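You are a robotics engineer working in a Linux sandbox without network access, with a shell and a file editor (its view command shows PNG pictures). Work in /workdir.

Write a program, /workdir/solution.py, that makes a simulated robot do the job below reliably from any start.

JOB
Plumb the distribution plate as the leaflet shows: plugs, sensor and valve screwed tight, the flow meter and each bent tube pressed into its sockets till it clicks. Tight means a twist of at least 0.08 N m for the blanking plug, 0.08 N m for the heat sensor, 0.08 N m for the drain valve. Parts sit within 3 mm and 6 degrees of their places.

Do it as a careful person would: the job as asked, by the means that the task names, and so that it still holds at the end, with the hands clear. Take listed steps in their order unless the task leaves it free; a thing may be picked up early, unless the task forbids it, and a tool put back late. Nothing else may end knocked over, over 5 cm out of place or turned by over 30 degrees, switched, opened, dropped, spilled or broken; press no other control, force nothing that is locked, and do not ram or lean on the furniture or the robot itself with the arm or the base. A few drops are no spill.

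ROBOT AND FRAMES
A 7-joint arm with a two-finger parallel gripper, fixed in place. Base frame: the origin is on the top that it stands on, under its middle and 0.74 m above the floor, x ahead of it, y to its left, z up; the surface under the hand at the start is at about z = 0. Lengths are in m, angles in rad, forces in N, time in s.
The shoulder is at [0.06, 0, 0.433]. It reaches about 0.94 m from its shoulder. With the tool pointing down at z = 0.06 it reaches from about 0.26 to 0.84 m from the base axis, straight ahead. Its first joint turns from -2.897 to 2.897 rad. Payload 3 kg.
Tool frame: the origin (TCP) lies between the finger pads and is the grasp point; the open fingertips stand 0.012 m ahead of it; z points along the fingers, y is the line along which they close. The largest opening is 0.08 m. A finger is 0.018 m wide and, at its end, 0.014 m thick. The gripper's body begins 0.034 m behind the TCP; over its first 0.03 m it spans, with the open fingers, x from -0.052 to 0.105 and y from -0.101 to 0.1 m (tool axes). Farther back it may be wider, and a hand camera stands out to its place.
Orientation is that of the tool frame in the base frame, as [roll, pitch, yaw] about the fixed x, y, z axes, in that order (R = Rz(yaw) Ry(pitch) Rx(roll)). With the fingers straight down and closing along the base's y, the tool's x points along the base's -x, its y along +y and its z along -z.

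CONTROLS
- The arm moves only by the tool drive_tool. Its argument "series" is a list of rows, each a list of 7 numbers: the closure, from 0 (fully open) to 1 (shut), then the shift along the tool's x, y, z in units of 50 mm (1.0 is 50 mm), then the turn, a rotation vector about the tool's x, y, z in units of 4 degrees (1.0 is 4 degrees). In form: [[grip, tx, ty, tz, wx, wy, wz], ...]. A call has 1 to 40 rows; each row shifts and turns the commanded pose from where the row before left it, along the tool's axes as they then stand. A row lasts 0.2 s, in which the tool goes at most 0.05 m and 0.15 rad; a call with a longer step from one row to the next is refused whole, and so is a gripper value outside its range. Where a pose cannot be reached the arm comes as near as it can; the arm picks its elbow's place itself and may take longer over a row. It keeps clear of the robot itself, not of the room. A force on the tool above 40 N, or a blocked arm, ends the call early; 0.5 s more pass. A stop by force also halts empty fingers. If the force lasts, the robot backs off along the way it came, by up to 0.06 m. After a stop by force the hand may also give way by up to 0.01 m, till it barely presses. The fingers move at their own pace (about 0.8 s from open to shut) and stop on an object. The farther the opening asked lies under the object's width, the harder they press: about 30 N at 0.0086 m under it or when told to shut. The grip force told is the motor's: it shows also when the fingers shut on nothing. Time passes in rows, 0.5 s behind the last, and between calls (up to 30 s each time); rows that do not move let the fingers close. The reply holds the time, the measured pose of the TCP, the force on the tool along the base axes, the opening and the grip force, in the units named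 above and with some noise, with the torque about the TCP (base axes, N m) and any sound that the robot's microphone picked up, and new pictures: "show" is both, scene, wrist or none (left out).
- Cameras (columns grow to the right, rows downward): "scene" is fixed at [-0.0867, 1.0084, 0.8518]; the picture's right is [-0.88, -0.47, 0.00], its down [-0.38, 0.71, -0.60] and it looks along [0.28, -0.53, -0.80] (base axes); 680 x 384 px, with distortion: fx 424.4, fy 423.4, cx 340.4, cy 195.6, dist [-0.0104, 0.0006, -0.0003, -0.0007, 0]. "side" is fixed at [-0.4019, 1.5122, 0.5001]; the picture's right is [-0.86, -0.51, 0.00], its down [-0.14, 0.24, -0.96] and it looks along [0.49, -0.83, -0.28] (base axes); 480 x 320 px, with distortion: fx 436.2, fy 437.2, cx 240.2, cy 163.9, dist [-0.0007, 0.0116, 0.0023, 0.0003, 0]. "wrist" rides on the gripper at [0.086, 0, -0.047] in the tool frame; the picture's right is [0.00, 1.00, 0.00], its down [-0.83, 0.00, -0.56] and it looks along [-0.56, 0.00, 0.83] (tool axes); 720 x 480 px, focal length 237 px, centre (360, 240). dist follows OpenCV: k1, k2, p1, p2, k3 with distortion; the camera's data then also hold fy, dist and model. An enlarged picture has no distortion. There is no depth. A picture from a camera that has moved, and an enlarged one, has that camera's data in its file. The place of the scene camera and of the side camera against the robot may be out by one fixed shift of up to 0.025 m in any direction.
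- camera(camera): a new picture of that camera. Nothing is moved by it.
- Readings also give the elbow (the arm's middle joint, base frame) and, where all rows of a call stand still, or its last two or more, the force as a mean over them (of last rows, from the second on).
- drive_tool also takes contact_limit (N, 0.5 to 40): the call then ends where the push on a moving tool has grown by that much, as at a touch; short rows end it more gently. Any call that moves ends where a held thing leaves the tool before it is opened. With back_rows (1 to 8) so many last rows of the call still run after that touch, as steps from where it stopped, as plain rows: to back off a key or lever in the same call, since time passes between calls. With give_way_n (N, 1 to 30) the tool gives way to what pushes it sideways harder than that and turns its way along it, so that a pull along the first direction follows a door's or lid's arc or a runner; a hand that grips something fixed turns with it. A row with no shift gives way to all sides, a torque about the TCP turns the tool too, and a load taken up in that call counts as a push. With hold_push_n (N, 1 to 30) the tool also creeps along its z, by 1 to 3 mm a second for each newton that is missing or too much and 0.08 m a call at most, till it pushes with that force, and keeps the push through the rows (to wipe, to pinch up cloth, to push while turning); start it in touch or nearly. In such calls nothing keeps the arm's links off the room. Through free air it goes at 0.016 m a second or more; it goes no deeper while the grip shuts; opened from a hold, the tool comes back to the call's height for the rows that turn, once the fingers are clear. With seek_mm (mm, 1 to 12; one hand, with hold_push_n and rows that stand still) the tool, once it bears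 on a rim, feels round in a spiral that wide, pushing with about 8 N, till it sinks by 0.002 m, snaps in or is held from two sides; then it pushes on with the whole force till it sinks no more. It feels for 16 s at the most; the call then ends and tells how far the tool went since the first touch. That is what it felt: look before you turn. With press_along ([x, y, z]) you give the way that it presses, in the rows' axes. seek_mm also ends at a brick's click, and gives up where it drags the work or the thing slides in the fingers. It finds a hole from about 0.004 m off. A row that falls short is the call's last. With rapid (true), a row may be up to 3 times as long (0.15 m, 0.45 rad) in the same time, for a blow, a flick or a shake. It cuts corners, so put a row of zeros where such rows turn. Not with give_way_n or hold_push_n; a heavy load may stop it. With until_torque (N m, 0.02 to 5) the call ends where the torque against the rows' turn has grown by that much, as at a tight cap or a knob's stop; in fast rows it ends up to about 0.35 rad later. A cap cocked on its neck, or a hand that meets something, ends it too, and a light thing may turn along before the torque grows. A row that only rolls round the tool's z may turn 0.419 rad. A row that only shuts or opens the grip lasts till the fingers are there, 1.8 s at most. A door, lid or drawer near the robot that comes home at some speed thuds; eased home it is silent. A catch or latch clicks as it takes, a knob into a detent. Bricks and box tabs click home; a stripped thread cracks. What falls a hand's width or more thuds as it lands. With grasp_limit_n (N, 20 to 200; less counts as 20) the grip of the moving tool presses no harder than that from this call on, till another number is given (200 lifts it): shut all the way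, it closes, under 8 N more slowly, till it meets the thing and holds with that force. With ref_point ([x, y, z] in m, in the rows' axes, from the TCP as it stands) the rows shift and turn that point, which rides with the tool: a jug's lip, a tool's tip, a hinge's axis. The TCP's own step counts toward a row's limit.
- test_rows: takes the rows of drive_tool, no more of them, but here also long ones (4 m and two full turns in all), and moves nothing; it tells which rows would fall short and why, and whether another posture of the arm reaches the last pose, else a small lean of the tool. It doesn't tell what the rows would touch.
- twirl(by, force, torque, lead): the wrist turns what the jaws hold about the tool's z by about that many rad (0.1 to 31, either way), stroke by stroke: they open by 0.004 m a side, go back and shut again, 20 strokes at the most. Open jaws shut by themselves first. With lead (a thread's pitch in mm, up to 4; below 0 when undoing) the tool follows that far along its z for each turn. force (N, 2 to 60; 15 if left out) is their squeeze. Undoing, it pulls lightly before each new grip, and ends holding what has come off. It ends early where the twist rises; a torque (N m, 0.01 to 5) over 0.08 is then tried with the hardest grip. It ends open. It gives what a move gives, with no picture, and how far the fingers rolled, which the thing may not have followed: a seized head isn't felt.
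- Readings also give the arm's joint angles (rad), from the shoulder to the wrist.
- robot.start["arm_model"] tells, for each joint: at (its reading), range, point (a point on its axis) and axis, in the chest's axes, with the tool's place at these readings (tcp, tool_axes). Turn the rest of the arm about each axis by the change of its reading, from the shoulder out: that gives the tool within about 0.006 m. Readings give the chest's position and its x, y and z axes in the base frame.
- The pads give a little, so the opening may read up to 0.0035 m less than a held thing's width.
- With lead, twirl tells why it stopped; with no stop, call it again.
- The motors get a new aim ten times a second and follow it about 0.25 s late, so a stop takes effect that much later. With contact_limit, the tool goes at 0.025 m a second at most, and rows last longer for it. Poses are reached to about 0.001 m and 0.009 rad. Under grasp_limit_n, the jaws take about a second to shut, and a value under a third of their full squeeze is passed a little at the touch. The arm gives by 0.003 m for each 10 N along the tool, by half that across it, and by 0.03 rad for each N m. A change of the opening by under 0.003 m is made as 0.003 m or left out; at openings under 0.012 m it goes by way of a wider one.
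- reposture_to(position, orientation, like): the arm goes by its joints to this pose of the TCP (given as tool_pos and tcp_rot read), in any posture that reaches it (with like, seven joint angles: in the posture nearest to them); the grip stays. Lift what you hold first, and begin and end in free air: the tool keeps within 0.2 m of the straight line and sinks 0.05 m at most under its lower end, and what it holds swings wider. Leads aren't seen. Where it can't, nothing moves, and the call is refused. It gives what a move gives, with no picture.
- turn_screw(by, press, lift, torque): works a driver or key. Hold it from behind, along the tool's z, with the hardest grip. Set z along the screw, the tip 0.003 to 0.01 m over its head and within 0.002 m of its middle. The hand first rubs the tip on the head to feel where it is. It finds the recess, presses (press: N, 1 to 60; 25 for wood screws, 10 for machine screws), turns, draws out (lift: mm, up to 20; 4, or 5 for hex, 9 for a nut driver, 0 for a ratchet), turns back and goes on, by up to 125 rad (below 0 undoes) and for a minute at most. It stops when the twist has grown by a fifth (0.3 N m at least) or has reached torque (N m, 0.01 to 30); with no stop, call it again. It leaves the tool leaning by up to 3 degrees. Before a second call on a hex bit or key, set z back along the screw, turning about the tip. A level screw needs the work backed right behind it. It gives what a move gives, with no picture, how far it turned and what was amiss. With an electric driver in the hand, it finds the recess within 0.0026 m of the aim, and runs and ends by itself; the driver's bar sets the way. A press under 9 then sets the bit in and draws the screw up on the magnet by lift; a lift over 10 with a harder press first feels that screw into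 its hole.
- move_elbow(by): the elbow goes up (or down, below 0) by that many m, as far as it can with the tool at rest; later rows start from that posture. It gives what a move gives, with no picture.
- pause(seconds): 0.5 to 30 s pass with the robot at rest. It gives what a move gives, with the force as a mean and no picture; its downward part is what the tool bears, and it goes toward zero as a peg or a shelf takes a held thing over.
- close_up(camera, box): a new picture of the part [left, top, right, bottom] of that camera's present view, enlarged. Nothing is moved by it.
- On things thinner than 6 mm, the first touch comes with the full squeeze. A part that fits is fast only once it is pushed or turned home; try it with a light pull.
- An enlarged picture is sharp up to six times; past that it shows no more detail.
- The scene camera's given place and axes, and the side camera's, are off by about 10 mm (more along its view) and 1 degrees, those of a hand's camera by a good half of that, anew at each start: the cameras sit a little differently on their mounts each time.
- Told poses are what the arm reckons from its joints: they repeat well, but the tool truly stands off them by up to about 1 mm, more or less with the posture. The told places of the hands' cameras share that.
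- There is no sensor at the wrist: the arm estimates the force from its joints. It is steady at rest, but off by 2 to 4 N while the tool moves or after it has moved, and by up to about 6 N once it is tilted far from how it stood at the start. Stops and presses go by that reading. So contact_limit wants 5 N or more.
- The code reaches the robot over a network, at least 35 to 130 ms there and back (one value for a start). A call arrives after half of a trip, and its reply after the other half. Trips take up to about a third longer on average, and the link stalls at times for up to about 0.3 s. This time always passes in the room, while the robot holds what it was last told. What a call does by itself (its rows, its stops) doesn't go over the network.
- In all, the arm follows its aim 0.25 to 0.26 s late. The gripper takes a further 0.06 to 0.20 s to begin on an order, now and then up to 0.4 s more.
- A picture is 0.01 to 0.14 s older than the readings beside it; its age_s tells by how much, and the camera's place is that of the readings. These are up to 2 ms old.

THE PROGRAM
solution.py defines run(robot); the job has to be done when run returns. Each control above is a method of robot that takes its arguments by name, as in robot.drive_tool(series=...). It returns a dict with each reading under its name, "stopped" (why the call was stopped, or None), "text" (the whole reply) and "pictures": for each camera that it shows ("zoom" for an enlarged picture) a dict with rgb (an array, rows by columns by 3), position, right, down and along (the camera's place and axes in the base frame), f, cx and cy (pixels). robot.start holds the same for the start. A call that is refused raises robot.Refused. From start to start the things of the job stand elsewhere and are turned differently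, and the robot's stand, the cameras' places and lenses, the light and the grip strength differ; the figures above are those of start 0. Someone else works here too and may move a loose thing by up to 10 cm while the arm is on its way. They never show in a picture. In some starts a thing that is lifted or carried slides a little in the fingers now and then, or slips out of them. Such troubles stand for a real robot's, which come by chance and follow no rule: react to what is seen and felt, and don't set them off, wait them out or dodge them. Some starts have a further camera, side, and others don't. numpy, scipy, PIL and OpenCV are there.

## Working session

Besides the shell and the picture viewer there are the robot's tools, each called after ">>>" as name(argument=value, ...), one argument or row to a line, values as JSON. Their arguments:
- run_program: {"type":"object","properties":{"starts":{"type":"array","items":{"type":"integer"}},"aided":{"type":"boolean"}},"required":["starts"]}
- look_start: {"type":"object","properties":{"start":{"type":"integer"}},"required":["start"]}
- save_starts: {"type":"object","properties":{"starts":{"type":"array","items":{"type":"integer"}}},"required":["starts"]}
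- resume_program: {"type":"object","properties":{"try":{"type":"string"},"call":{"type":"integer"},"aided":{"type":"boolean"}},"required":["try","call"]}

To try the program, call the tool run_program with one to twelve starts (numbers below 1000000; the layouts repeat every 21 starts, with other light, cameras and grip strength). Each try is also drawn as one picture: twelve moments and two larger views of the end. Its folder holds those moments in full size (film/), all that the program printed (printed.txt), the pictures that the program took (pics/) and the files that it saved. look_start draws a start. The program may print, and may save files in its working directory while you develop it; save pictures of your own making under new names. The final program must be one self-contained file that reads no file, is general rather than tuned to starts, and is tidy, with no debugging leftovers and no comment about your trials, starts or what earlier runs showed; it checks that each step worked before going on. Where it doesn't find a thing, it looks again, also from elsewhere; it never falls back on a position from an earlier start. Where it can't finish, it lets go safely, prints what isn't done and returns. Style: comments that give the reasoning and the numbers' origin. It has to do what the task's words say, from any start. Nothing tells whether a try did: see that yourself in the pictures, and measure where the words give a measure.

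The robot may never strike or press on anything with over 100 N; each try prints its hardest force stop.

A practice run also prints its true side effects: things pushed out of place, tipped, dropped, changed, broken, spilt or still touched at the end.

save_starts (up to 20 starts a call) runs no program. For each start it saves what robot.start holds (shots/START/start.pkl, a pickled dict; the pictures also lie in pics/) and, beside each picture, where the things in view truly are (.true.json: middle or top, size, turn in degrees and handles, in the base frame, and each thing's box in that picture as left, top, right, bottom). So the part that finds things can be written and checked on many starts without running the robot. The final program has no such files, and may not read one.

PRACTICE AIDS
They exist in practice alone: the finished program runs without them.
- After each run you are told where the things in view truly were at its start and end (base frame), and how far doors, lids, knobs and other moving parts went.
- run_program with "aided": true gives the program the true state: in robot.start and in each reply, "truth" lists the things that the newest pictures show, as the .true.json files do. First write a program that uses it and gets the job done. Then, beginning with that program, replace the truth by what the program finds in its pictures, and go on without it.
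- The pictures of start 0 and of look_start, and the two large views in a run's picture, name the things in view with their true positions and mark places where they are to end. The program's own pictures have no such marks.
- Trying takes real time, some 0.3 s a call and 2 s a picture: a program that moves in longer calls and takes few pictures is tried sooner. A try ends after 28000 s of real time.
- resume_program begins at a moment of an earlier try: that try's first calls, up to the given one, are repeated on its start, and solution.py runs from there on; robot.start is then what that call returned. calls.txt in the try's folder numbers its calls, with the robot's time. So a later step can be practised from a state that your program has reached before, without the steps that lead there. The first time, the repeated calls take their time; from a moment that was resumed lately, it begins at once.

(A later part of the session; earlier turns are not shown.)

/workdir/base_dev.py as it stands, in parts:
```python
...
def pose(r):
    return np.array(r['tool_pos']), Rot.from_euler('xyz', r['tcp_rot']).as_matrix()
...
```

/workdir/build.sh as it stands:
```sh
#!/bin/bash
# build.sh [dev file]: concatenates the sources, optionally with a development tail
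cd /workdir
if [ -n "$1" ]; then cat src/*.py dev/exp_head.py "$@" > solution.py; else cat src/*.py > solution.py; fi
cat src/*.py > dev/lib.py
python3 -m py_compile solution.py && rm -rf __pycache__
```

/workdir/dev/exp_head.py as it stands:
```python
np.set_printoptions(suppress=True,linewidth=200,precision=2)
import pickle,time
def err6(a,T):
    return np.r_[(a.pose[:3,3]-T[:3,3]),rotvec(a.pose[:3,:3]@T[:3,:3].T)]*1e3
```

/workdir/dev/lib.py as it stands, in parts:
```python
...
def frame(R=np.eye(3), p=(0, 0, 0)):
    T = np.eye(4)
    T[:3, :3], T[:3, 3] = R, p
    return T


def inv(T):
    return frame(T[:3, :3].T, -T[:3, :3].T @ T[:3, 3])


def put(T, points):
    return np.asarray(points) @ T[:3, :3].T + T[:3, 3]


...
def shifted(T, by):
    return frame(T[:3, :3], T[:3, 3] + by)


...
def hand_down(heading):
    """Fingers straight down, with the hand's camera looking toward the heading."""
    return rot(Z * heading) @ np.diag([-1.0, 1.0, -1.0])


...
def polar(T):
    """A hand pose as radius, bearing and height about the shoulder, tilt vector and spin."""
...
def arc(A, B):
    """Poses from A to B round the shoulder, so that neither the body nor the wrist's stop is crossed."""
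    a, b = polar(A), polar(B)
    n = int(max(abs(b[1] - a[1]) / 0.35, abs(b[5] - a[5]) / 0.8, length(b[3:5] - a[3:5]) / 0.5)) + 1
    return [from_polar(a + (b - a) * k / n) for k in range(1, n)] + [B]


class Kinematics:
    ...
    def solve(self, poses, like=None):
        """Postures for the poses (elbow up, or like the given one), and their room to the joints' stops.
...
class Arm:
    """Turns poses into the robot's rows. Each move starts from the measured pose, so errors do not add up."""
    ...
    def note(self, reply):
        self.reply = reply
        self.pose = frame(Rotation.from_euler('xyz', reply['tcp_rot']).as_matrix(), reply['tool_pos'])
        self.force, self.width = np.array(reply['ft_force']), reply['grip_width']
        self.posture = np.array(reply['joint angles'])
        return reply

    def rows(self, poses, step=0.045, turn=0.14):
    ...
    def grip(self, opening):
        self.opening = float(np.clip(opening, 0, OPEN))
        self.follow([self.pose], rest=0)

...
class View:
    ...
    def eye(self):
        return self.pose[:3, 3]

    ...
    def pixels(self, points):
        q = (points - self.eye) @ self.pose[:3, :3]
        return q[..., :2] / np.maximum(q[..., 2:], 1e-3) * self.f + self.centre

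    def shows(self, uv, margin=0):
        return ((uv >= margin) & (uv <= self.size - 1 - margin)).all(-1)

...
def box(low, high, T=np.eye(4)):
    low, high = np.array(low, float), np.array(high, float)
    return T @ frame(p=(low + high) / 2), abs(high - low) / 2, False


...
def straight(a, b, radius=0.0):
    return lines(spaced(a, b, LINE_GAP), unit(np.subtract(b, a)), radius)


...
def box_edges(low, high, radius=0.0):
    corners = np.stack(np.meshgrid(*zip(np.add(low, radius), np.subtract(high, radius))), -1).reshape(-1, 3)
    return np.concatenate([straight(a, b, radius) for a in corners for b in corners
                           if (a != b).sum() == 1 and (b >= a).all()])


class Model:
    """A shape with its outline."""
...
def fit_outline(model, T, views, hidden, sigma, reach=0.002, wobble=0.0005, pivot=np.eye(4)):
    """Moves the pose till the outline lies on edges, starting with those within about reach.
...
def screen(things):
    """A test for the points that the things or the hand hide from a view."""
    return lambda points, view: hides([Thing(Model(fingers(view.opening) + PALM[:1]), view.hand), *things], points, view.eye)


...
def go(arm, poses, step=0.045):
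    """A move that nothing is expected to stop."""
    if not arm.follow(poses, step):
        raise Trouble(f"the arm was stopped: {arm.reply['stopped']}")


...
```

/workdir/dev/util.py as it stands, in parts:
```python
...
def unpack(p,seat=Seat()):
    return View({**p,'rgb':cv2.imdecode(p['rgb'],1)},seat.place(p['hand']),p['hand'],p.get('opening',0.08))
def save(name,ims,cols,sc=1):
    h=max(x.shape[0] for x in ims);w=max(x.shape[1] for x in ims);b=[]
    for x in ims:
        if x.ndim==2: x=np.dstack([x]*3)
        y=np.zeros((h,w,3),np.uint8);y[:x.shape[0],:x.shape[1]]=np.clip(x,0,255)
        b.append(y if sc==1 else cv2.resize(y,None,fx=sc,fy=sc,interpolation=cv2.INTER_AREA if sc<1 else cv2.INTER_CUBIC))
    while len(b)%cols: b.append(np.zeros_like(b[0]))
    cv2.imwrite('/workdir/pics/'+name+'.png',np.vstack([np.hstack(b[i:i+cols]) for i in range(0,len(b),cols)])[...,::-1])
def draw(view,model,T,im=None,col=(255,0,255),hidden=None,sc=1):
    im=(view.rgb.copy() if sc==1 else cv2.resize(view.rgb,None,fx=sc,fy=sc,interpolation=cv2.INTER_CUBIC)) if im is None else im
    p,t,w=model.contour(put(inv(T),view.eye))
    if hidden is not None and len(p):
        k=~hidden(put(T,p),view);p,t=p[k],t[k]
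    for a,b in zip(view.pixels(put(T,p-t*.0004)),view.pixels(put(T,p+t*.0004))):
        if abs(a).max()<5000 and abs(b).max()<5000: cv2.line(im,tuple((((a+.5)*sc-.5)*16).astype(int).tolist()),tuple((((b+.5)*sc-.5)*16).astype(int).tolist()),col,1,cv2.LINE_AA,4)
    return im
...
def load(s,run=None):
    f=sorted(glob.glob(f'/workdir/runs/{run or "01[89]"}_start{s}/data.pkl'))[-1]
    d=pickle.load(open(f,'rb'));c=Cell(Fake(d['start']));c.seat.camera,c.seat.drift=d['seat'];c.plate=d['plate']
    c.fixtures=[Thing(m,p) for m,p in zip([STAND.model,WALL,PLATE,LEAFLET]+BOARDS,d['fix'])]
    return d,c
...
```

```bash
cd /workdir; cut -c1-260 runs/014_start1/printed.txt | grep -A1 '^tw' | head -24; ls shots/25/pics runs/018_start25/pics | head -12
```

```text
tw 3.19 3 t 38.0 p [345.7 330.2  53.5] F [ 0.21  0.82 -0.54] T [-0.25  0.01 -0.03] w 28.4 gf 0.0 stop None {}
   truth [([0.101, 0.494, 0.008], 131.0, 0, [0.0, 0.016]), ([0.345, 0.33, 0.04], 123.0, 0, [0.032, 0.048]), ([0.05, 0.39, 0.008], 41.0, 0, [0.0, 0.016])]
tw 3.19 3 t 55.7 p [345.5 329.7  53. ] F [-0.83  1.82  0.33] T [-0.18 -0.11 -0.05] w 28.4 gf 0.0 stop None {}
   truth [([0.101, 0.494, 0.008], 131.0, 0, [0.0, 0.016]), ([0.345, 0.33, 0.039], -60.0, 0, [0.031, 0.047]), ([0.05, 0.39, 0.008], 41.0, 0, [0.0, 0.016])]
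tw 3.19 3 t 73.6 p [345.3 329.5  52.6] F [ 0.01  1.98 -0.75] T [-0.22 -0.07  0.14] w 28.5 gf 0.0 stop None {}
   truth [([0.101, 0.494, 0.008], 131.0, 0, [0.0, 0.016]), ([0.345, 0.33, 0.039], 117.0, 0, [0.031, 0.046]), ([0.05, 0.39, 0.008], 41.0, 0, [0.0, 0.016])]
tw 3.19 3 t 91.3 p [345.  329.2  52.2] F [ 0.91  1.84 -0.44] T [-0.18  0.    0.05] w 28.5 gf 0.0 stop None {}
   truth [([0.101, 0.494, 0.008], 131.0, 0, [0.0, 0.016]), ([0.345, 0.33, 0.038], -66.0, 0, [0.03, 0.046]), ([0.05, 0.39, 0.008], 41.0, 0, [0.0, 0.016])]
tw 3.19 3 t 108.6 p [345.6 329.9  51.3] F [-0.76  1.03  0.59] T [-0.16 -0.01  0.  ] w 28.5 gf 0.0 stop None {}
   truth [([0.101, 0.494, 0.008], 131.0, 0, [0.0, 0.016]), ([0.345, 0.33, 0.037], 112.0, 0, [0.029, 0.045]), ([0.05, 0.39, 0.008], 41.0, 0, [0.0, 0.016])]
tw 2.51 4 t 132.6 p [344.9 329.3  50.6] F [-0.62  1.02 -0.38] T [-0.11 -0.13  0.07] w 28.5 gf 0.0 stop the twist at the wrist rose to the torque asked for {}
   truth [([0.101, 0.494, 0.008], 131.0, 0, [0.0, 0.016]), ([0.345, 0.33, 0.037], -53.0, 0, [0.029, 0.044]), ([0.05, 0.39, 0.008], 41.0, 0, [0.0, 0.016])]
--
tw 3.19 3 t 171.5 p [194.8 479.5  52.9] F [ 1.15  2.01 -0.46] T [-0.22  0.    0.02] w 27.8 gf 0.0 stop None {}
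   truth [([0.195, 0.48, 0.046], 55.0, 0, [0.032, 0.061])]
tw 3.19 3 t 188.9 p [194.9 479.6  52.4] F [ 1.15  1.23 -0.02] T [-0.21  0.07  0.04] w 27.8 gf 0.0 stop None {}
   truth [([0.195, 0.48, 0.046], -128.0, 0, [0.031, 0.06])]
tw 3.19 3 t 206.2 p [195.8 479.9  52.2] F [1.63 0.8  0.41] T [-0.08  0.1  -0.02] w 27.5 gf 0.0 stop None {}
   truth [([0.195, 0.48, 0.045], 50.0, 0, [0.031, 0.059])]
tw 3.19 3 t 224.1 p [195.8 479.7  52.2] F [-2.11  0.95  1.51] T [-0.34 -0.28  0.07] w 26.5 gf 0.0 stop None {}
   truth [([0.195, 0.48, 0.044], -132.0, 0, [0.03, 0.059])]
tw 3.19 3 t 241.8 p [196.2 480.4  51.8] F [-1.03  0.16 -0.68] T [-0.15 -0.2   0.01] w 26.5 gf 0.0 stop None {}
   truth [([0.195, 0.48, 0.044], 46.0, 0, [0.029, 0.058])]
tw 3.19 3 t 259.4 p [195.8 480.   50.9] F [ 1.    0.76 -0.61] T [-0.08  0.03  0.02] w 26.5 gf 0.0 stop None {}
runs/018_start25/pics:
000_scene.json
000_scene.png
000_side.json
000_side.png
000_wrist.json
000_wrist.png
001_scene.json
001_scene.png
003_zoom.json
003_zoom.png
005_zoom.json
```

```bash
cd /workdir; python3 -c "
import cv2,numpy as np
a=cv2.imread('runs/018_start25/pics/000_scene.png');b=cv2.imread('runs/018_start25/pics/000_side.png')
a=cv2.resize(a[20:260,230:590],None,fx=2,fy=2,interpolation=cv2.INTER_CUBIC);b=cv2.resize(b,None,fx=1.5,fy=1.5)
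cv2.imwrite('pics/t.png',np.hstack([a,b]))"
```

```text
(no output)
```

View /workdir/pics/t.png

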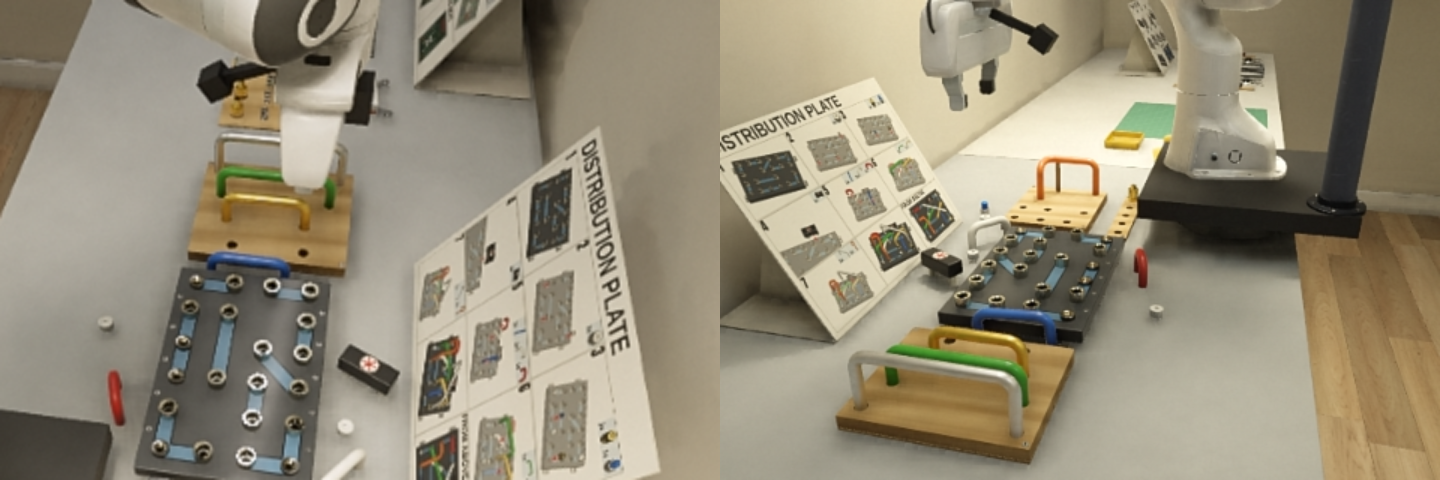

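```bash
cd /workdir/dev; cat > q7.py <<'EOF'
from util import *
low,high=np.array([-0.25,-0.127,0.065]),np.array([0.15,0.217,0.102])
ims=[]
for s in 25,21,28,23,32,33:
    d,c=load(s);V=[unpack(p,c.seat) for p in d['pics']]+[unpack(p,c.seat) for t,ps in d['close'] for p in ps]
    o=[]
    for cy,sg in (high[1],-1),(low[1],1):
        C=np.array([high[0],cy,high[2]])
        M=Model([box(low,high)],[straight(C,C-X*.07),straight(C,C+Y*sg*.07)])
        W=[v for v in V if v.shows(v.pixels(C),25) and put(inv(v.pose),C)[2]>.05]
        if len(W)<3: o.append(None);continue
        T,f,n=fit_outline(M,np.eye(4),W,screen([]),np.array([.01,.01,.01,1e-4,1e-4,1e-4]),.004,.0003)
        o.append((len(W),(put(T,C)*1e3).round(1).tolist(),round(f.sum()/n.sum(),2)))
        if s in (25,28) and len(ims)<6: ims+=[draw(v,Model([box(low,high)],[box_edges(low,high)]),T) for v in W[:3]]
    print(s,o)
save('t',ims,3,.6)
EOF
python3 q7.py
```

```text
25 [(6, [147.0, 216.0, 102.0], np.float64(0.79)), None]
21 [None, None]
28 [None, (4, [147.0, -130.3, 101.9], np.float64(0.77))]
23 [None, None]
32 [None, (4, [147.2, -130.1, 102.0], np.float64(0.79))]
33 [None, (3, [147.5, -129.2, 102.3], np.float64(0.88))]
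```

View /workdir/pics/t.png

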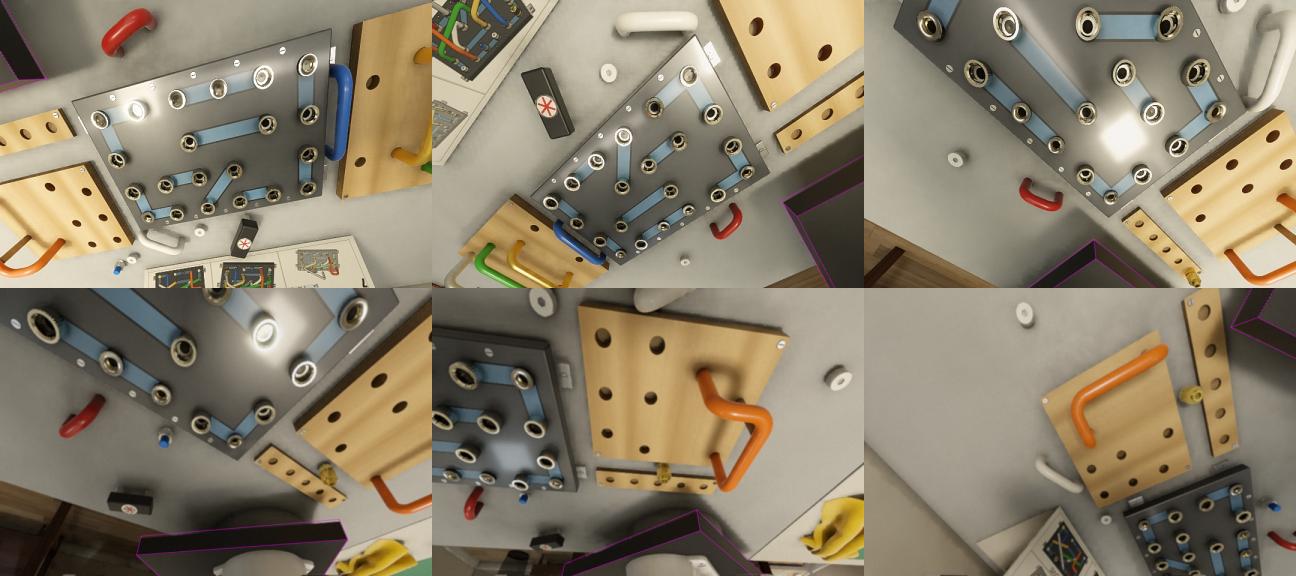

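```bash
cd /workdir; cat > dev/e6.py <<'EOF'
def run(robot):
    a=Arm(robot)
    port=np.array([0.19,0.23,0.062])
    b=np.arctan2(.23,.13)
    T=frame(hand_down(b+0.8),[.3,.3,.25]);go(a,[T])
    for by in (0.5,1.0,1.4,2.0,3.0,6.0):
        go(a,[T]);a.grip(0.01);s0=polar(a.pose)[5];t=a.reply['t']
        r=a.note(robot.twirl(by=by,lead=1.3,torque=0.15));print(by,'spin',round(polar(a.pose)[5]-s0,2),r['strokes'],r['fingers rolled'],r['stopped'],round(r['t']-t,1),a.pose[2,3])
    print(r['text'])
    for p in port,np.array([.3,.02,.062]),np.array([.3,.1,.062]),np.array([.268,.008,.02]):
      b=np.arctan2(p[1],p[0]-.06)
      for z in 0,.05,.14:
        o=''
        for spin in np.arange(-2,3.6,.3):
            G=frame(hand_down(b+spin),p+Z*z);path=arc(a.pose,shifted(G,Z*.15))+[G]
            tx=robot.test_rows(series=a.rows(path,.12,.5))['text']
            n=len(a.rows(path,.12,.5))
            o+='x' if 'fall short' in tx else '.'
            if 'fall short' in tx and z==0 and abs(spin-.1)<.01 or abs(spin-3.1)<.01 and z==0: print('     ',n,tx[:330])
        q,room=a.joints.solve([G]);print(p,z,o,room)
EOF
./build.sh dev/e6.py
```

```text
(no output)
```

>>> run_program(
  starts=[25],
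)

```text
start 25: the program ran to its end; ended at 43 s after 247 calls; force stops 0; side effects: none; picture: runs/021_start25/film.png
truly, at the start (base frame, m): blanking plug middle [0.406, 0.299, 0.008], turned 88.0 degrees; blanking plug middle [0.085, 0.408, 0.008], turned 18.0 degrees; blanking plug middle [0.443, 0.149, 0.008], turned -84.0 degrees; heat sensor middle [0.458, 0.113, 0.014], turned 0.0 degrees; drain valve middle [0.19, -0.01, 0.024], turned 90.0 degrees; flow meter middle [0.427, 0.374, 0.021], turned 153.0 degrees; red bent tube middle [0.126, 0.297, 0.025], turned -72.0 degrees; white bent tube middle [0.403, 0.23, 0.026], turned -174.0 degrees; blue bent tube middle [0.259, 0.517, 0.028], turned -88.0 degrees; gold bent tube middle [0.272, 0.609, 0.041], turned -27.0 degrees; green bent tube middle [0.281, 0.657, 0.04], turned -18.0 degrees; orange bent tube middle [0.316, 0.024, 0.051], turned -90.0 degrees; silver bent tube middle [0.281, 0.704, 0.052], turned 34.0 degrees; leaflet middle [0.581, 0.366, 0.133], turned -90.0 degrees
truly, at the end (base frame, m): blanking plug middle [0.406, 0.299, 0.008], turned 88.0 degrees; blanking plug middle [0.085, 0.408, 0.008], turned 18.0 degrees; blanking plug middle [0.443, 0.149, 0.008], turned -84.0 degrees; heat sensor middle [0.458, 0.113, 0.014], turned 0.0 degrees; drain valve middle [0.19, -0.01, 0.024], turned 90.0 degrees; flow meter middle [0.427, 0.374, 0.021], turned 153.0 degrees; red bent tube middle [0.126, 0.297, 0.025], turned -72.0 degrees; white bent tube middle [0.403, 0.23, 0.026], turned -174.0 degrees; blue bent tube middle [0.259, 0.517, 0.028], turned -88.0 degrees; gold bent tube middle [0.272, 0.609, 0.041], turned -27.0 degrees; green bent tube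 middle [0.281, 0.657, 0.04], turned -18.0 degrees; orange bent tube middle [0.316, 0.024, 0.051], turned -90.0 degrees; silver bent tube middle [0.281, 0.704, 0.052], turned 34.0 degrees; leaflet middle [0.581, 0.366, 0.133], turned -90.0 degrees
the jaws are shut, and hold nothing 2.1 0.2501
6.0 spin 0.0 0 0.0 the jaws are shut, and hold nothing 2.4 0.25
t: 28.7
tool_pos: [0.2996, 0.2994, 0.25]
tcp_rot: [-3.14, 0.004, -1.288]
ft_force: [-2.1, 0.1, 1.7]
mean force: [-2.03, 0.1, 1.72]
ft_torque: [-0.08, -0.38, -0.09]
grip_width: 0.0
gripper_force: 18.9
joint angles: [0.967, -0.127, -0.075, 2.78, -0.017, 0.485, -0.946]
elbow: [0.089, 0.031, 0.757]
chest position: [-0.0, 0.0001, 0.433]
chest axes: [[1.0, 0.0, 0.0], [0.0, 1.0, 0.0], [0.0, 0.0, 1.0]]
fingers rolled: 0.0
strokes: 0
stopped: the jaws are shut, and hold nothing
      4 would fall short: row 2 (row 2: the arm would meet the robot's body; short by 0.007 m and 0.035 rad; another posture of the arm reaches the last pose)
      8 would fall short: row 6, 7, 8 (row 6: joint 4, 7 at its end (1 is at the shoulder); short by 0.01 m and 0.14 rad; another posture of the arm reaches the last pose)
[0.19 0.23 0.06] 0 xxxxxxxxxxxxxxxxxxx [0.09]
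[0.19 0.23 0.06] 0.05 xxxxxxxxxxxxxxxxxxx [-1.]
[0.19 0.23 0.06] 0.14 xxxxxxxxxxxxxxxxxxx [-1.]
      8 would fall short: row 6, 7 (row 6: joint 4 at its end (1 is at the shoulder); short by 0.033 m and 0.209 rad; another posture of the arm reaches the last pose)
      5 would fall short: row 3, 4, 5 (row 3: joint 4, 7 at its end (1 is at the shoulder); short by 0.037 m and 0.175 rad; another posture of the arm reaches the last pose)
[0.3  0.02 0.06] 0 xxxxxxxxxxxxxxxxxxx [0.04]
[0.3  0.02 0.06] 0.05 xxxxxxxxxxxxxxxxxxx [-1.]
[0.3  0.02 0.06] 0.14 xxxxxxxxxxxxxxxxxxx [-1.]
      6 would fall short: row 4 (row 4: the arm would meet the robot's body; short by 0.007 m and 0.052 rad; another posture of the arm reaches the last pose)
      8 would fall short: row 6, 7, 8 (row 6: joint 4, 7 at its end (1 is at the shoulder); short by 0.016 m and 0.122 rad; another posture of the arm reaches the last pose)
[0.3  0.1  0.06] 0 xxxxxxxxxxxxxxxxxxx [0.08]
[0.3  0.1  0.06] 0.05 xxxxxxxxxxxxxxxxxxx [-1.]
[0.3  0.1  0.06] 0.14 xxxxxxxxxxxxxxxxxxx [-1.]
      8 would fall short: row 5, 6, 7 (row 5: joint 4 at its end (1 is at the shoulder); short by 0.028 m and 0.175 rad; another posture of the arm reaches the last pose)
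      5 would fall short: row 3, 4, 5 (row 3: joint 4 at its end (1 is at the shoulder); short by 0.073 m and 0.332 rad; another posture of the arm reaches the last pose)
[0.27 0.01 0.02] 0 xxxxxxxxxxxxxxxxxxx [-1.]
[0.27 0.01 0.02] 0.05 xxxxxxxxxxxxxxxxxxx [-1.]
[0.27 0.01 0.02] 0.14 xxxxxxxxxxxxxxxxxxx [-1.]
```

```bash
cd /workdir/dev; cat > q8.py <<'EOF'
from util import *
d,c=load(25);K=c.arm.joints
rs=np.arange(.16,.36,.005)
for z in .02,.05,.062,.08,.1,.12,.15,.2,.25,.3:
    o=[]
    for like in None,[0.5,.6,-.5,2.8,.5,-.3,-.8],[1,.9,-1,2.8,1.0,0.1,-.8],[1.3,1.2,-1.4,2.8,1.3,0.5,-.8]:
        H=np.array([frame(hand_down(.8),[.06+r,0,z]) for r in rs]);q,room=K.solve(H,None if like is None else np.array(like))
        i=np.argmax(room>0.005);j=np.argmax(room>.05);o.append('%.3f/%.3f'%(rs[i],rs[j])+(str(q[i]) if like is None or like[0]==1.3 else ''))
    print(z,*o)
print(d['start']['arm_model'])
EOF
python3 q8.py
```

```text
0.02 0.235/0.250[-0.    0.8  -0.    2.91 -0.   -0.57 -0.8 ] 0.240/0.250 0.240/0.250 0.160/0.160[ 1.65  1.07 -0.59  2.89  2.45  0.86 -2.11]
0.05 0.215/0.235[-0.    0.69 -0.    3.02 -0.   -0.57 -0.8 ] 0.220/0.235 0.220/0.235 0.160/0.160[ 1.69  0.96 -0.67  2.96  2.37  0.82 -2.09]
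0.062 0.230/0.250[-0.    0.6  -0.    3.02 -0.   -0.48 -0.8 ] 0.225/0.250 0.225/0.245 0.160/0.165[ 1.72  0.91 -0.71  2.99  2.33  0.8  -2.08]
0.08 0.245/0.265[-0.    0.48 -0.    3.03 -0.   -0.37 -0.8 ] 0.245/0.265 0.240/0.260 0.160/0.185[ 1.77  0.84 -0.79  3.03  2.27  0.76 -2.06]
0.1 0.265/0.280[-0.    0.36 -0.    3.02 -0.   -0.24 -0.8 ] 0.260/0.280 0.255/0.275 0.185/0.205[ 1.76  0.76 -0.93  3.02  2.1   0.69 -2.03]
0.12 0.275/0.295[-0.    0.25 -0.    3.03 -0.   -0.14 -0.8 ] 0.275/0.290 0.270/0.290 0.205/0.220[ 1.77  0.66 -1.07  3.02  1.92  0.61 -1.99]
0.15 0.290/0.305[-0.    0.1  -0.    3.03 -0.    0.02 -0.8 ] 0.280/0.300 0.235/0.265 0.230/0.250[ 1.86  0.52 -1.3   3.03  1.64  0.5  -1.85]
0.2 0.305/0.320[-0.   -0.13 -0.    3.02 -0.    0.26 -0.8 ] 0.295/0.310 0.270/0.285 0.265/0.280[ 2.12  0.78 -1.66  3.02  1.36  0.8  -1.65]
0.25 0.305/0.320[-0.   -0.36 -0.    3.02 -0.    0.49 -0.8 ] 0.270/0.285 0.270/0.285 0.270/0.280[ 2.21  1.08 -1.84  3.02  1.24  1.12 -1.59]
0.3 0.290/0.305[-0.   -0.62 -0.    3.03 -0.    0.73 -0.8 ] 0.260/0.275 0.260/0.275 0.255/0.270[ 2.24  1.38 -2.    3.03  1.13  1.43 -1.59]
{'at': [1.03149, 0.0651, 0.0007, 2.31919, -0.00017, 0.7559, 1.03149], 'range': [[-2.86234, 2.86234], [-1.72788, 1.72788], [-2.86234, 2.86234], [0.10472, 3.03687], [-2.86234, 2.86234], [-0.57596, 3.12414], [-3.64774, 2.07694]], 'point': [[0.06, 0.0, 0.0], [0.06, 0.0, 0.0], [0.0706, 0.0176, 0.3154], [0.1128, 0.0883, 0.31], [0.2788, 0.3662, 0.0876], [0.2788, 0.3662, 0.0876], [0.324, 0.4419, -0.0192]], 'axis': [[0.0, 0.0, 1.0], [-0.8581, 0.5135, 0.0], [0.0334, 0.0558, 0.9979], [-0.8584, 0.5129, 0.0], [0.3523, 0.5898, -0.7266], [-0.8585, 0.5128, 0.0], [0.0008, 0.0013, -1.0]], 'slides': [False, False, False, False, False, False, False], 'tcp': [0.3241, 0.4421, -0.1192], 'tool_axes': [[-1.0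, -0.0009, -0.0008], [-0.0009, 1.0, 0.0013], [0.0008, 0.0013, -1.0]]}
```

```bash
cd /workdir; ls; ls src dev; wc -l src/*; cat build.sh; cat src/00* src/10* src/15* src/20*
```

```text
base_dev.py
build.sh
dev
mont.py
pics
runs
shots
solution.py
src
start0
tab.py
dev:
c1.py
c2.py
cache0.pkl
cache10.pkl
cache11.pkl
cache12.pkl
cache15.pkl
cache5.pkl
cache6.pkl
cache8.pkl
close_e,plug.pkl
close_meter,or.pkl
close_meter,se.pkl
common.py
d1.py
e1.py
e2.py
e3.py
e4.py
e5.py
e6.py
exp_head.py
f0.py
f1.py
f2.py
f3.py
f4.py
f5.py
g1.py
g2.py
g3.py
g4.py
g5.py
g6.py
g7.py
g8.py
k1.py
k2.py
l1.py
lib.py
m1.py
o1
o2
old.pkl
p1.py
q1.py
q2.py
q3.py
q4.py
q5.py
q6.py
q7.py
q8.py
r1.py
s1.py
sub.py
surv21.pkl
surv22.pkl
surv23.pkl
surv24.pkl
surv25.pkl
surv26.pkl
surv27.pkl
surv28.pkl
surv29.pkl
surv30.pkl
surv31.pkl
surv32.pkl
surv33.pkl
surv35.pkl
surv36.pkl
surv37.pkl
surv38.pkl
surv39.pkl
surv40.pkl
surv41.pkl
t1.py
t2.py
t3.py
t4.py
t5.py
t6.py
util.py
v1.py
v2.py
v3.py
v4.py
w1.py
w2.py
w3.py
x0.pkl

src:
10_base.py
15_plan.py
20_arm.py
30_view.py
35_shape.py
38_track.py
40_parts.py
45_world.py
50_find.py
55_motion.py
60_sight.py
70_grasp.py
  104 src/10_base.py
   20 src/15_plan.py
  132 src/20_arm.py
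  253 src/30_view.py
  157 src/35_shape.py
   68 src/38_track.py
  143 src/40_parts.py
   82 src/45_world.py
  233 src/50_find.py
   91 src/55_motion.py
  117 src/60_sight.py
  288 src/70_grasp.py
 1688 total
#!/bin/bash
# build.sh [dev file]: concatenates the sources, optionally with a development tail
cd /workdir
if [ -n "$1" ]; then cat src/*.py dev/exp_head.py "$@" > solution.py; else cat src/*.py > solution.py; fi
cat src/*.py > dev/lib.py
python3 -m py_compile solution.py && rm -rf __pycache__
from collections import namedtuple
from functools import cached_property

import cv2
import numpy as np
from scipy.linalg import block_diag
from scipy.ndimage import maximum_filter
from scipy.optimize import least_squares
from scipy.spatial import ConvexHull
from scipy.spatial.transform import Rotation

# ------------------------------------------------------------------------------------------------
# Frames. A pose is a 4 x 4 matrix; lengths are in m, angles in rad.
# ------------------------------------------------------------------------------------------------

X, Y, Z = np.eye(3)
DEG = np.pi / 180


def frame(R=np.eye(3), p=(0, 0, 0)):
    T = np.eye(4)
    T[:3, :3], T[:3, 3] = R, p
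    return T


def inv(T):
    return frame(T[:3, :3].T, -T[:3, :3].T @ T[:3, 3])


def put(T, points):
    return np.asarray(points) @ T[:3, :3].T + T[:3, 3]


def carry(poses, points):
    """The points under each of many poses."""
    return np.asarray(points) @ poses[:, :3, :3].transpose(0, 2, 1) + poses[:, None, :3, 3]


def rot(vector):
    return cv2.Rodrigues(np.asarray(vector, float))[0]


def rotvec(R):
    return Rotation.from_matrix(R).as_rotvec()


def nudge(step):
    """The pose made of a shift and a rotation vector."""
    return frame(rot(step[3:6]), step[:3])


def shifted(T, by):
    return frame(T[:3, :3], T[:3, 3] + by)


def unit(v):
    return v / np.maximum(np.linalg.norm(v, axis=-1, keepdims=True), 1e-12)


def length(v):
    return np.sqrt(np.einsum('...i,...i', v, v))


def wrap(angle):
    return (angle + np.pi) % (2 * np.pi) - np.pi


def swing(a, b):
    """The smallest rotation that takes direction a to direction b."""
    axis = np.cross(a, b)
    return rot(unit(axis) * np.arctan2(length(axis), a @ b))


def lean(T, axis=2):
    """How far one of the pose's axes is from pointing straight up."""
    return np.arccos(np.clip(T[2, axis], -1, 1))


def apart(A, B):
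    """Distance and angle between two poses."""
    return length(A[:3, 3] - B[:3, 3]), length(rotvec(A[:3, :3].T @ B[:3, :3]))


def hand_down(heading):
    """Fingers straight down, with the hand's camera looking toward the heading."""
    return rot(Z * heading) @ np.diag([-1.0, 1.0, -1.0])


def batches(rows, size):
    return [rows[i:i + size] for i in range(0, len(rows), size)]


def spread_out(points, order, gap, most):
    """The first of the points in the given order that are at least gap apart."""
    chosen = []
    while len(order) and len(chosen) < most:
        chosen.append(order[0])
        order = order[length(points[order] - points[order[0]]) > gap]
    return np.array(chosen, int)


class Trouble(Exception):
    """A step did not go as planned; the caller looks again and tries anew."""


# ------------------------------------------------------------------------------------------------
# The plate. Its frame lies on the table under its middle: x runs along the columns and y along the
# rows of the leaflet's view from above. Sizes were triangulated from pictures of the hand's camera.
# ------------------------------------------------------------------------------------------------

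PITCH = 0.05
PLATE_TOP, PORT_TOP, SOCKET_TOP = 0.026, 0.033, 0.041
SOCKET_RADIUS, PORT_RADIUS = 0.011, 0.0103
CHANNEL_HALF_WIDTH = 0.0085
PORTS = [(0, 0), (2, 0), (3, 0), (5, 0), (5, 3)]
NODES = [(c, r) for c in range(6) for r in range(4) if (c, r) not in [(1, 2), (2, 1), (4, 1)]]
CHANNELS = [((0, 3), (0, 2)), ((1, 3), (2, 3)), ((3, 3), (2, 2)), ((4, 3), (5, 3)), ((5, 3), (5, 2)),
            ((3, 2), (4, 2)), ((0, 1), (0, 0)), ((1, 1), (3, 1)), ((1, 0), (3, 0)), ((4, 0), (5, 0)),
            ((5, 0), (5, 1))]


def node(column_row, z=0.0):
    return np.array([(column_row[0] - 2.5) * PITCH, (column_row[1] - 1.5) * PITCH, z])


# ------------------------------------------------------------------------------------------------
# The arm
# ------------------------------------------------------------------------------------------------

SHOULDER = np.array([0.06, 0.0])
OPEN = 0.08                         # the gripper's largest opening
SPIN_LOW, SPIN_HIGH = -2.07, 3.64   # heading of the hand against the arm's own, from the last joint's range


def polar(T):
    """A hand pose as radius, bearing and height about the shoulder, tilt vector and spin."""
    x, y = T[:2, 3] - SHOULDER
    bearing = np.arctan2(y, x)
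    R = rot(-Z * bearing) @ T[:3, :3]
    tilt = swing(-Z, R[:, 2])
    back = -(tilt.T @ R)[:, 0]
    middle = (SPIN_LOW + SPIN_HIGH) / 2
    spin = middle + wrap(np.arctan2(back[1], back[0]) - middle)
    return np.array([np.hypot(x, y), bearing, T[2, 3], *rotvec(tilt)[:2], spin])


def from_polar(c):
    R = rot(Z * c[1]) @ rot([c[3], c[4], 0]) @ hand_down(c[5])
    return frame(R, [*(SHOULDER + c[0] * np.array([np.cos(c[1]), np.sin(c[1])])), c[2]])


def arc(A, B):
    """Poses from A to B round the shoulder, so that neither the body nor the wrist's stop is crossed."""
    a, b = polar(A), polar(B)
    n = int(max(abs(b[1] - a[1]) / 0.35, abs(b[5] - a[5]) / 0.8, length(b[3:5] - a[3:5]) / 0.5)) + 1
    return [from_polar(a + (b - a) * k / n) for k in range(1, n)] + [B]


class Kinematics:
    """The arm's joints after robot.start['arm_model'], for many poses at once."""

    def __init__(self, start):
        model, chest = start['arm_model'], np.array(start['chest position'])
        self.at, self.axes = np.array(model['at']), unit(np.array(model['axis']))
        self.points = np.array(model['point']) + chest
        self.low, self.high = np.array(model['range']).T
        self.tool = frame(np.array(model['tool_axes']).T, np.array(model['tcp']) + chest)

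    def forward(self, q):
        """Tool poses, Jacobians, and the middles of wrist and forearm."""
        R, p = np.tile(np.eye(3), (len(q), 1, 1)), np.zeros((len(q), 3))
        axes, points = [], []
        for i in range(7):
            axes.append(R @ self.axes[i])
            points.append(R @ self.points[i] + p)
            R = R @ Rotation.from_rotvec(np.outer(q[:, i] - self.at[i], self.axes[i])).as_matrix()
            p = points[-1] - R @ self.points[i]
        T = np.tile(np.eye(4), (len(q), 1, 1))
        T[:, :3, :3], T[:, :3, 3] = R @ self.tool[:3, :3], R @ self.tool[:3, 3] + p
        J = np.stack([np.c_[np.cross(a, T[:, :3, 3] - b), a] for a, b in zip(axes, points)], 2)
        return T, J, np.stack([points[4], 0.7 * points[4] + 0.3 * points[3]], 1)

    def solve(self, poses, like=None):
        """Postures for the poses (elbow up, or like the given one), and their room to the joints' stops.

        The room is below 0 where no posture was found.
        """
        poses = np.asarray(poses)
        q = np.tile([0, 0.3, 0, 2.3, 0, 0.7, 0] if like is None else like, (len(poses), 1)).astype(float)
        if like is None:
            c = np.array([polar(T) for T in poses])
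            q[:, 0], q[:, 6] = c[:, 1], -c[:, 5]
        # Joints 3 and 5 are dear, so that the elbow leaves the arm's plane only where it has to.
        ease = np.array([1, 1, 0.15, 1, 0.5, 1, 1])
        for _ in range(25):
            T, J, _ = self.forward(q)
            turn = Rotation.from_matrix(poses[:, :3, :3] @ T[:, :3, :3].transpose(0, 2, 1)).as_rotvec()
            error = np.c_[poses[:, :3, 3] - T[:, :3, 3], turn]
            WJt = (J * ease).transpose(0, 2, 1)
            step = (WJt @ np.linalg.solve(J @ WJt + 1e-4 * np.eye(6), error[..., None]))[..., 0]
            q = np.clip(q + step * np.minimum(1, 0.4 / (abs(step).max(1, keepdims=True) + 1e-9)), self.low, self.high)
        room = np.minimum(q - self.low, self.high - q).min(1)
        return q, np.where(length(error) < 0.002, room, -1)


class Arm:
    """Turns poses into the robot's rows. Each move starts from the measured pose, so errors do not add up."""

    def __init__(self, robot):
        self.robot = robot
        self.joints = Kinematics(robot.start)
        self.opening = OPEN
        self.note(robot.start)

    def note(self, reply):
        self.reply = reply
        self.pose = frame(Rotation.from_euler('xyz', reply['tcp_rot']).as_matrix(), reply['tool_pos'])
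        self.force, self.width = np.array(reply['ft_force']), reply['grip_width']
        self.posture = np.array(reply['joint angles'])
        return reply

    def rows(self, poses, step=0.045, turn=0.14):
        rows, A = [], self.pose
        for B in poses:
            shift, spin = B[:3, 3] - A[:3, 3], rotvec(A[:3, :3].T @ B[:3, :3])
            n = int(max(length(shift) / step, length(spin) / turn)) + 1
            for k in range(n):
                R = A[:3, :3] @ rot(spin * k / n)
                rows.append([1 - self.opening / OPEN, *(R.T @ shift / n / 0.05), *(spin / n / (4 * DEG))])
            A = B
        return np.array(rows).tolist()

    def follow(self, poses, step=0.045, rest=1, **options):
        """Goes straight from pose to pose. Tells whether the whole way was gone."""
        rows = self.rows(poses, step) + [[1 - self.opening / OPEN] + [0.0] * 6] * rest
        return not any(self.note(self.robot.drive_tool(series=some, **options))['stopped'] for some in batches(rows, 40))

    def reaches(self, poses):
        try:
            return 'fall short' not in self.robot.test_rows(series=self.rows(poses, 0.12, 0.5))['text']
        except self.robot.Refused:
            return False

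    def reposture(self, T, posture):
        """Goes to T by the joints. Tells whether it got there."""
        angles = Rotation.from_matrix(T[:3, :3]).as_euler('xyz')
        try:
            self.note(self.robot.reposture_to(position=T[:3, 3].tolist(), orientation=angles.tolist(),
                                              like=posture.tolist()))
        except self.robot.Refused:
            return False
        return not self.reply['stopped']

    def grip(self, opening):
        self.opening = float(np.clip(opening, 0, OPEN))
        self.follow([self.pose], rest=0)cat: 'src/00*': No such file or directory
```

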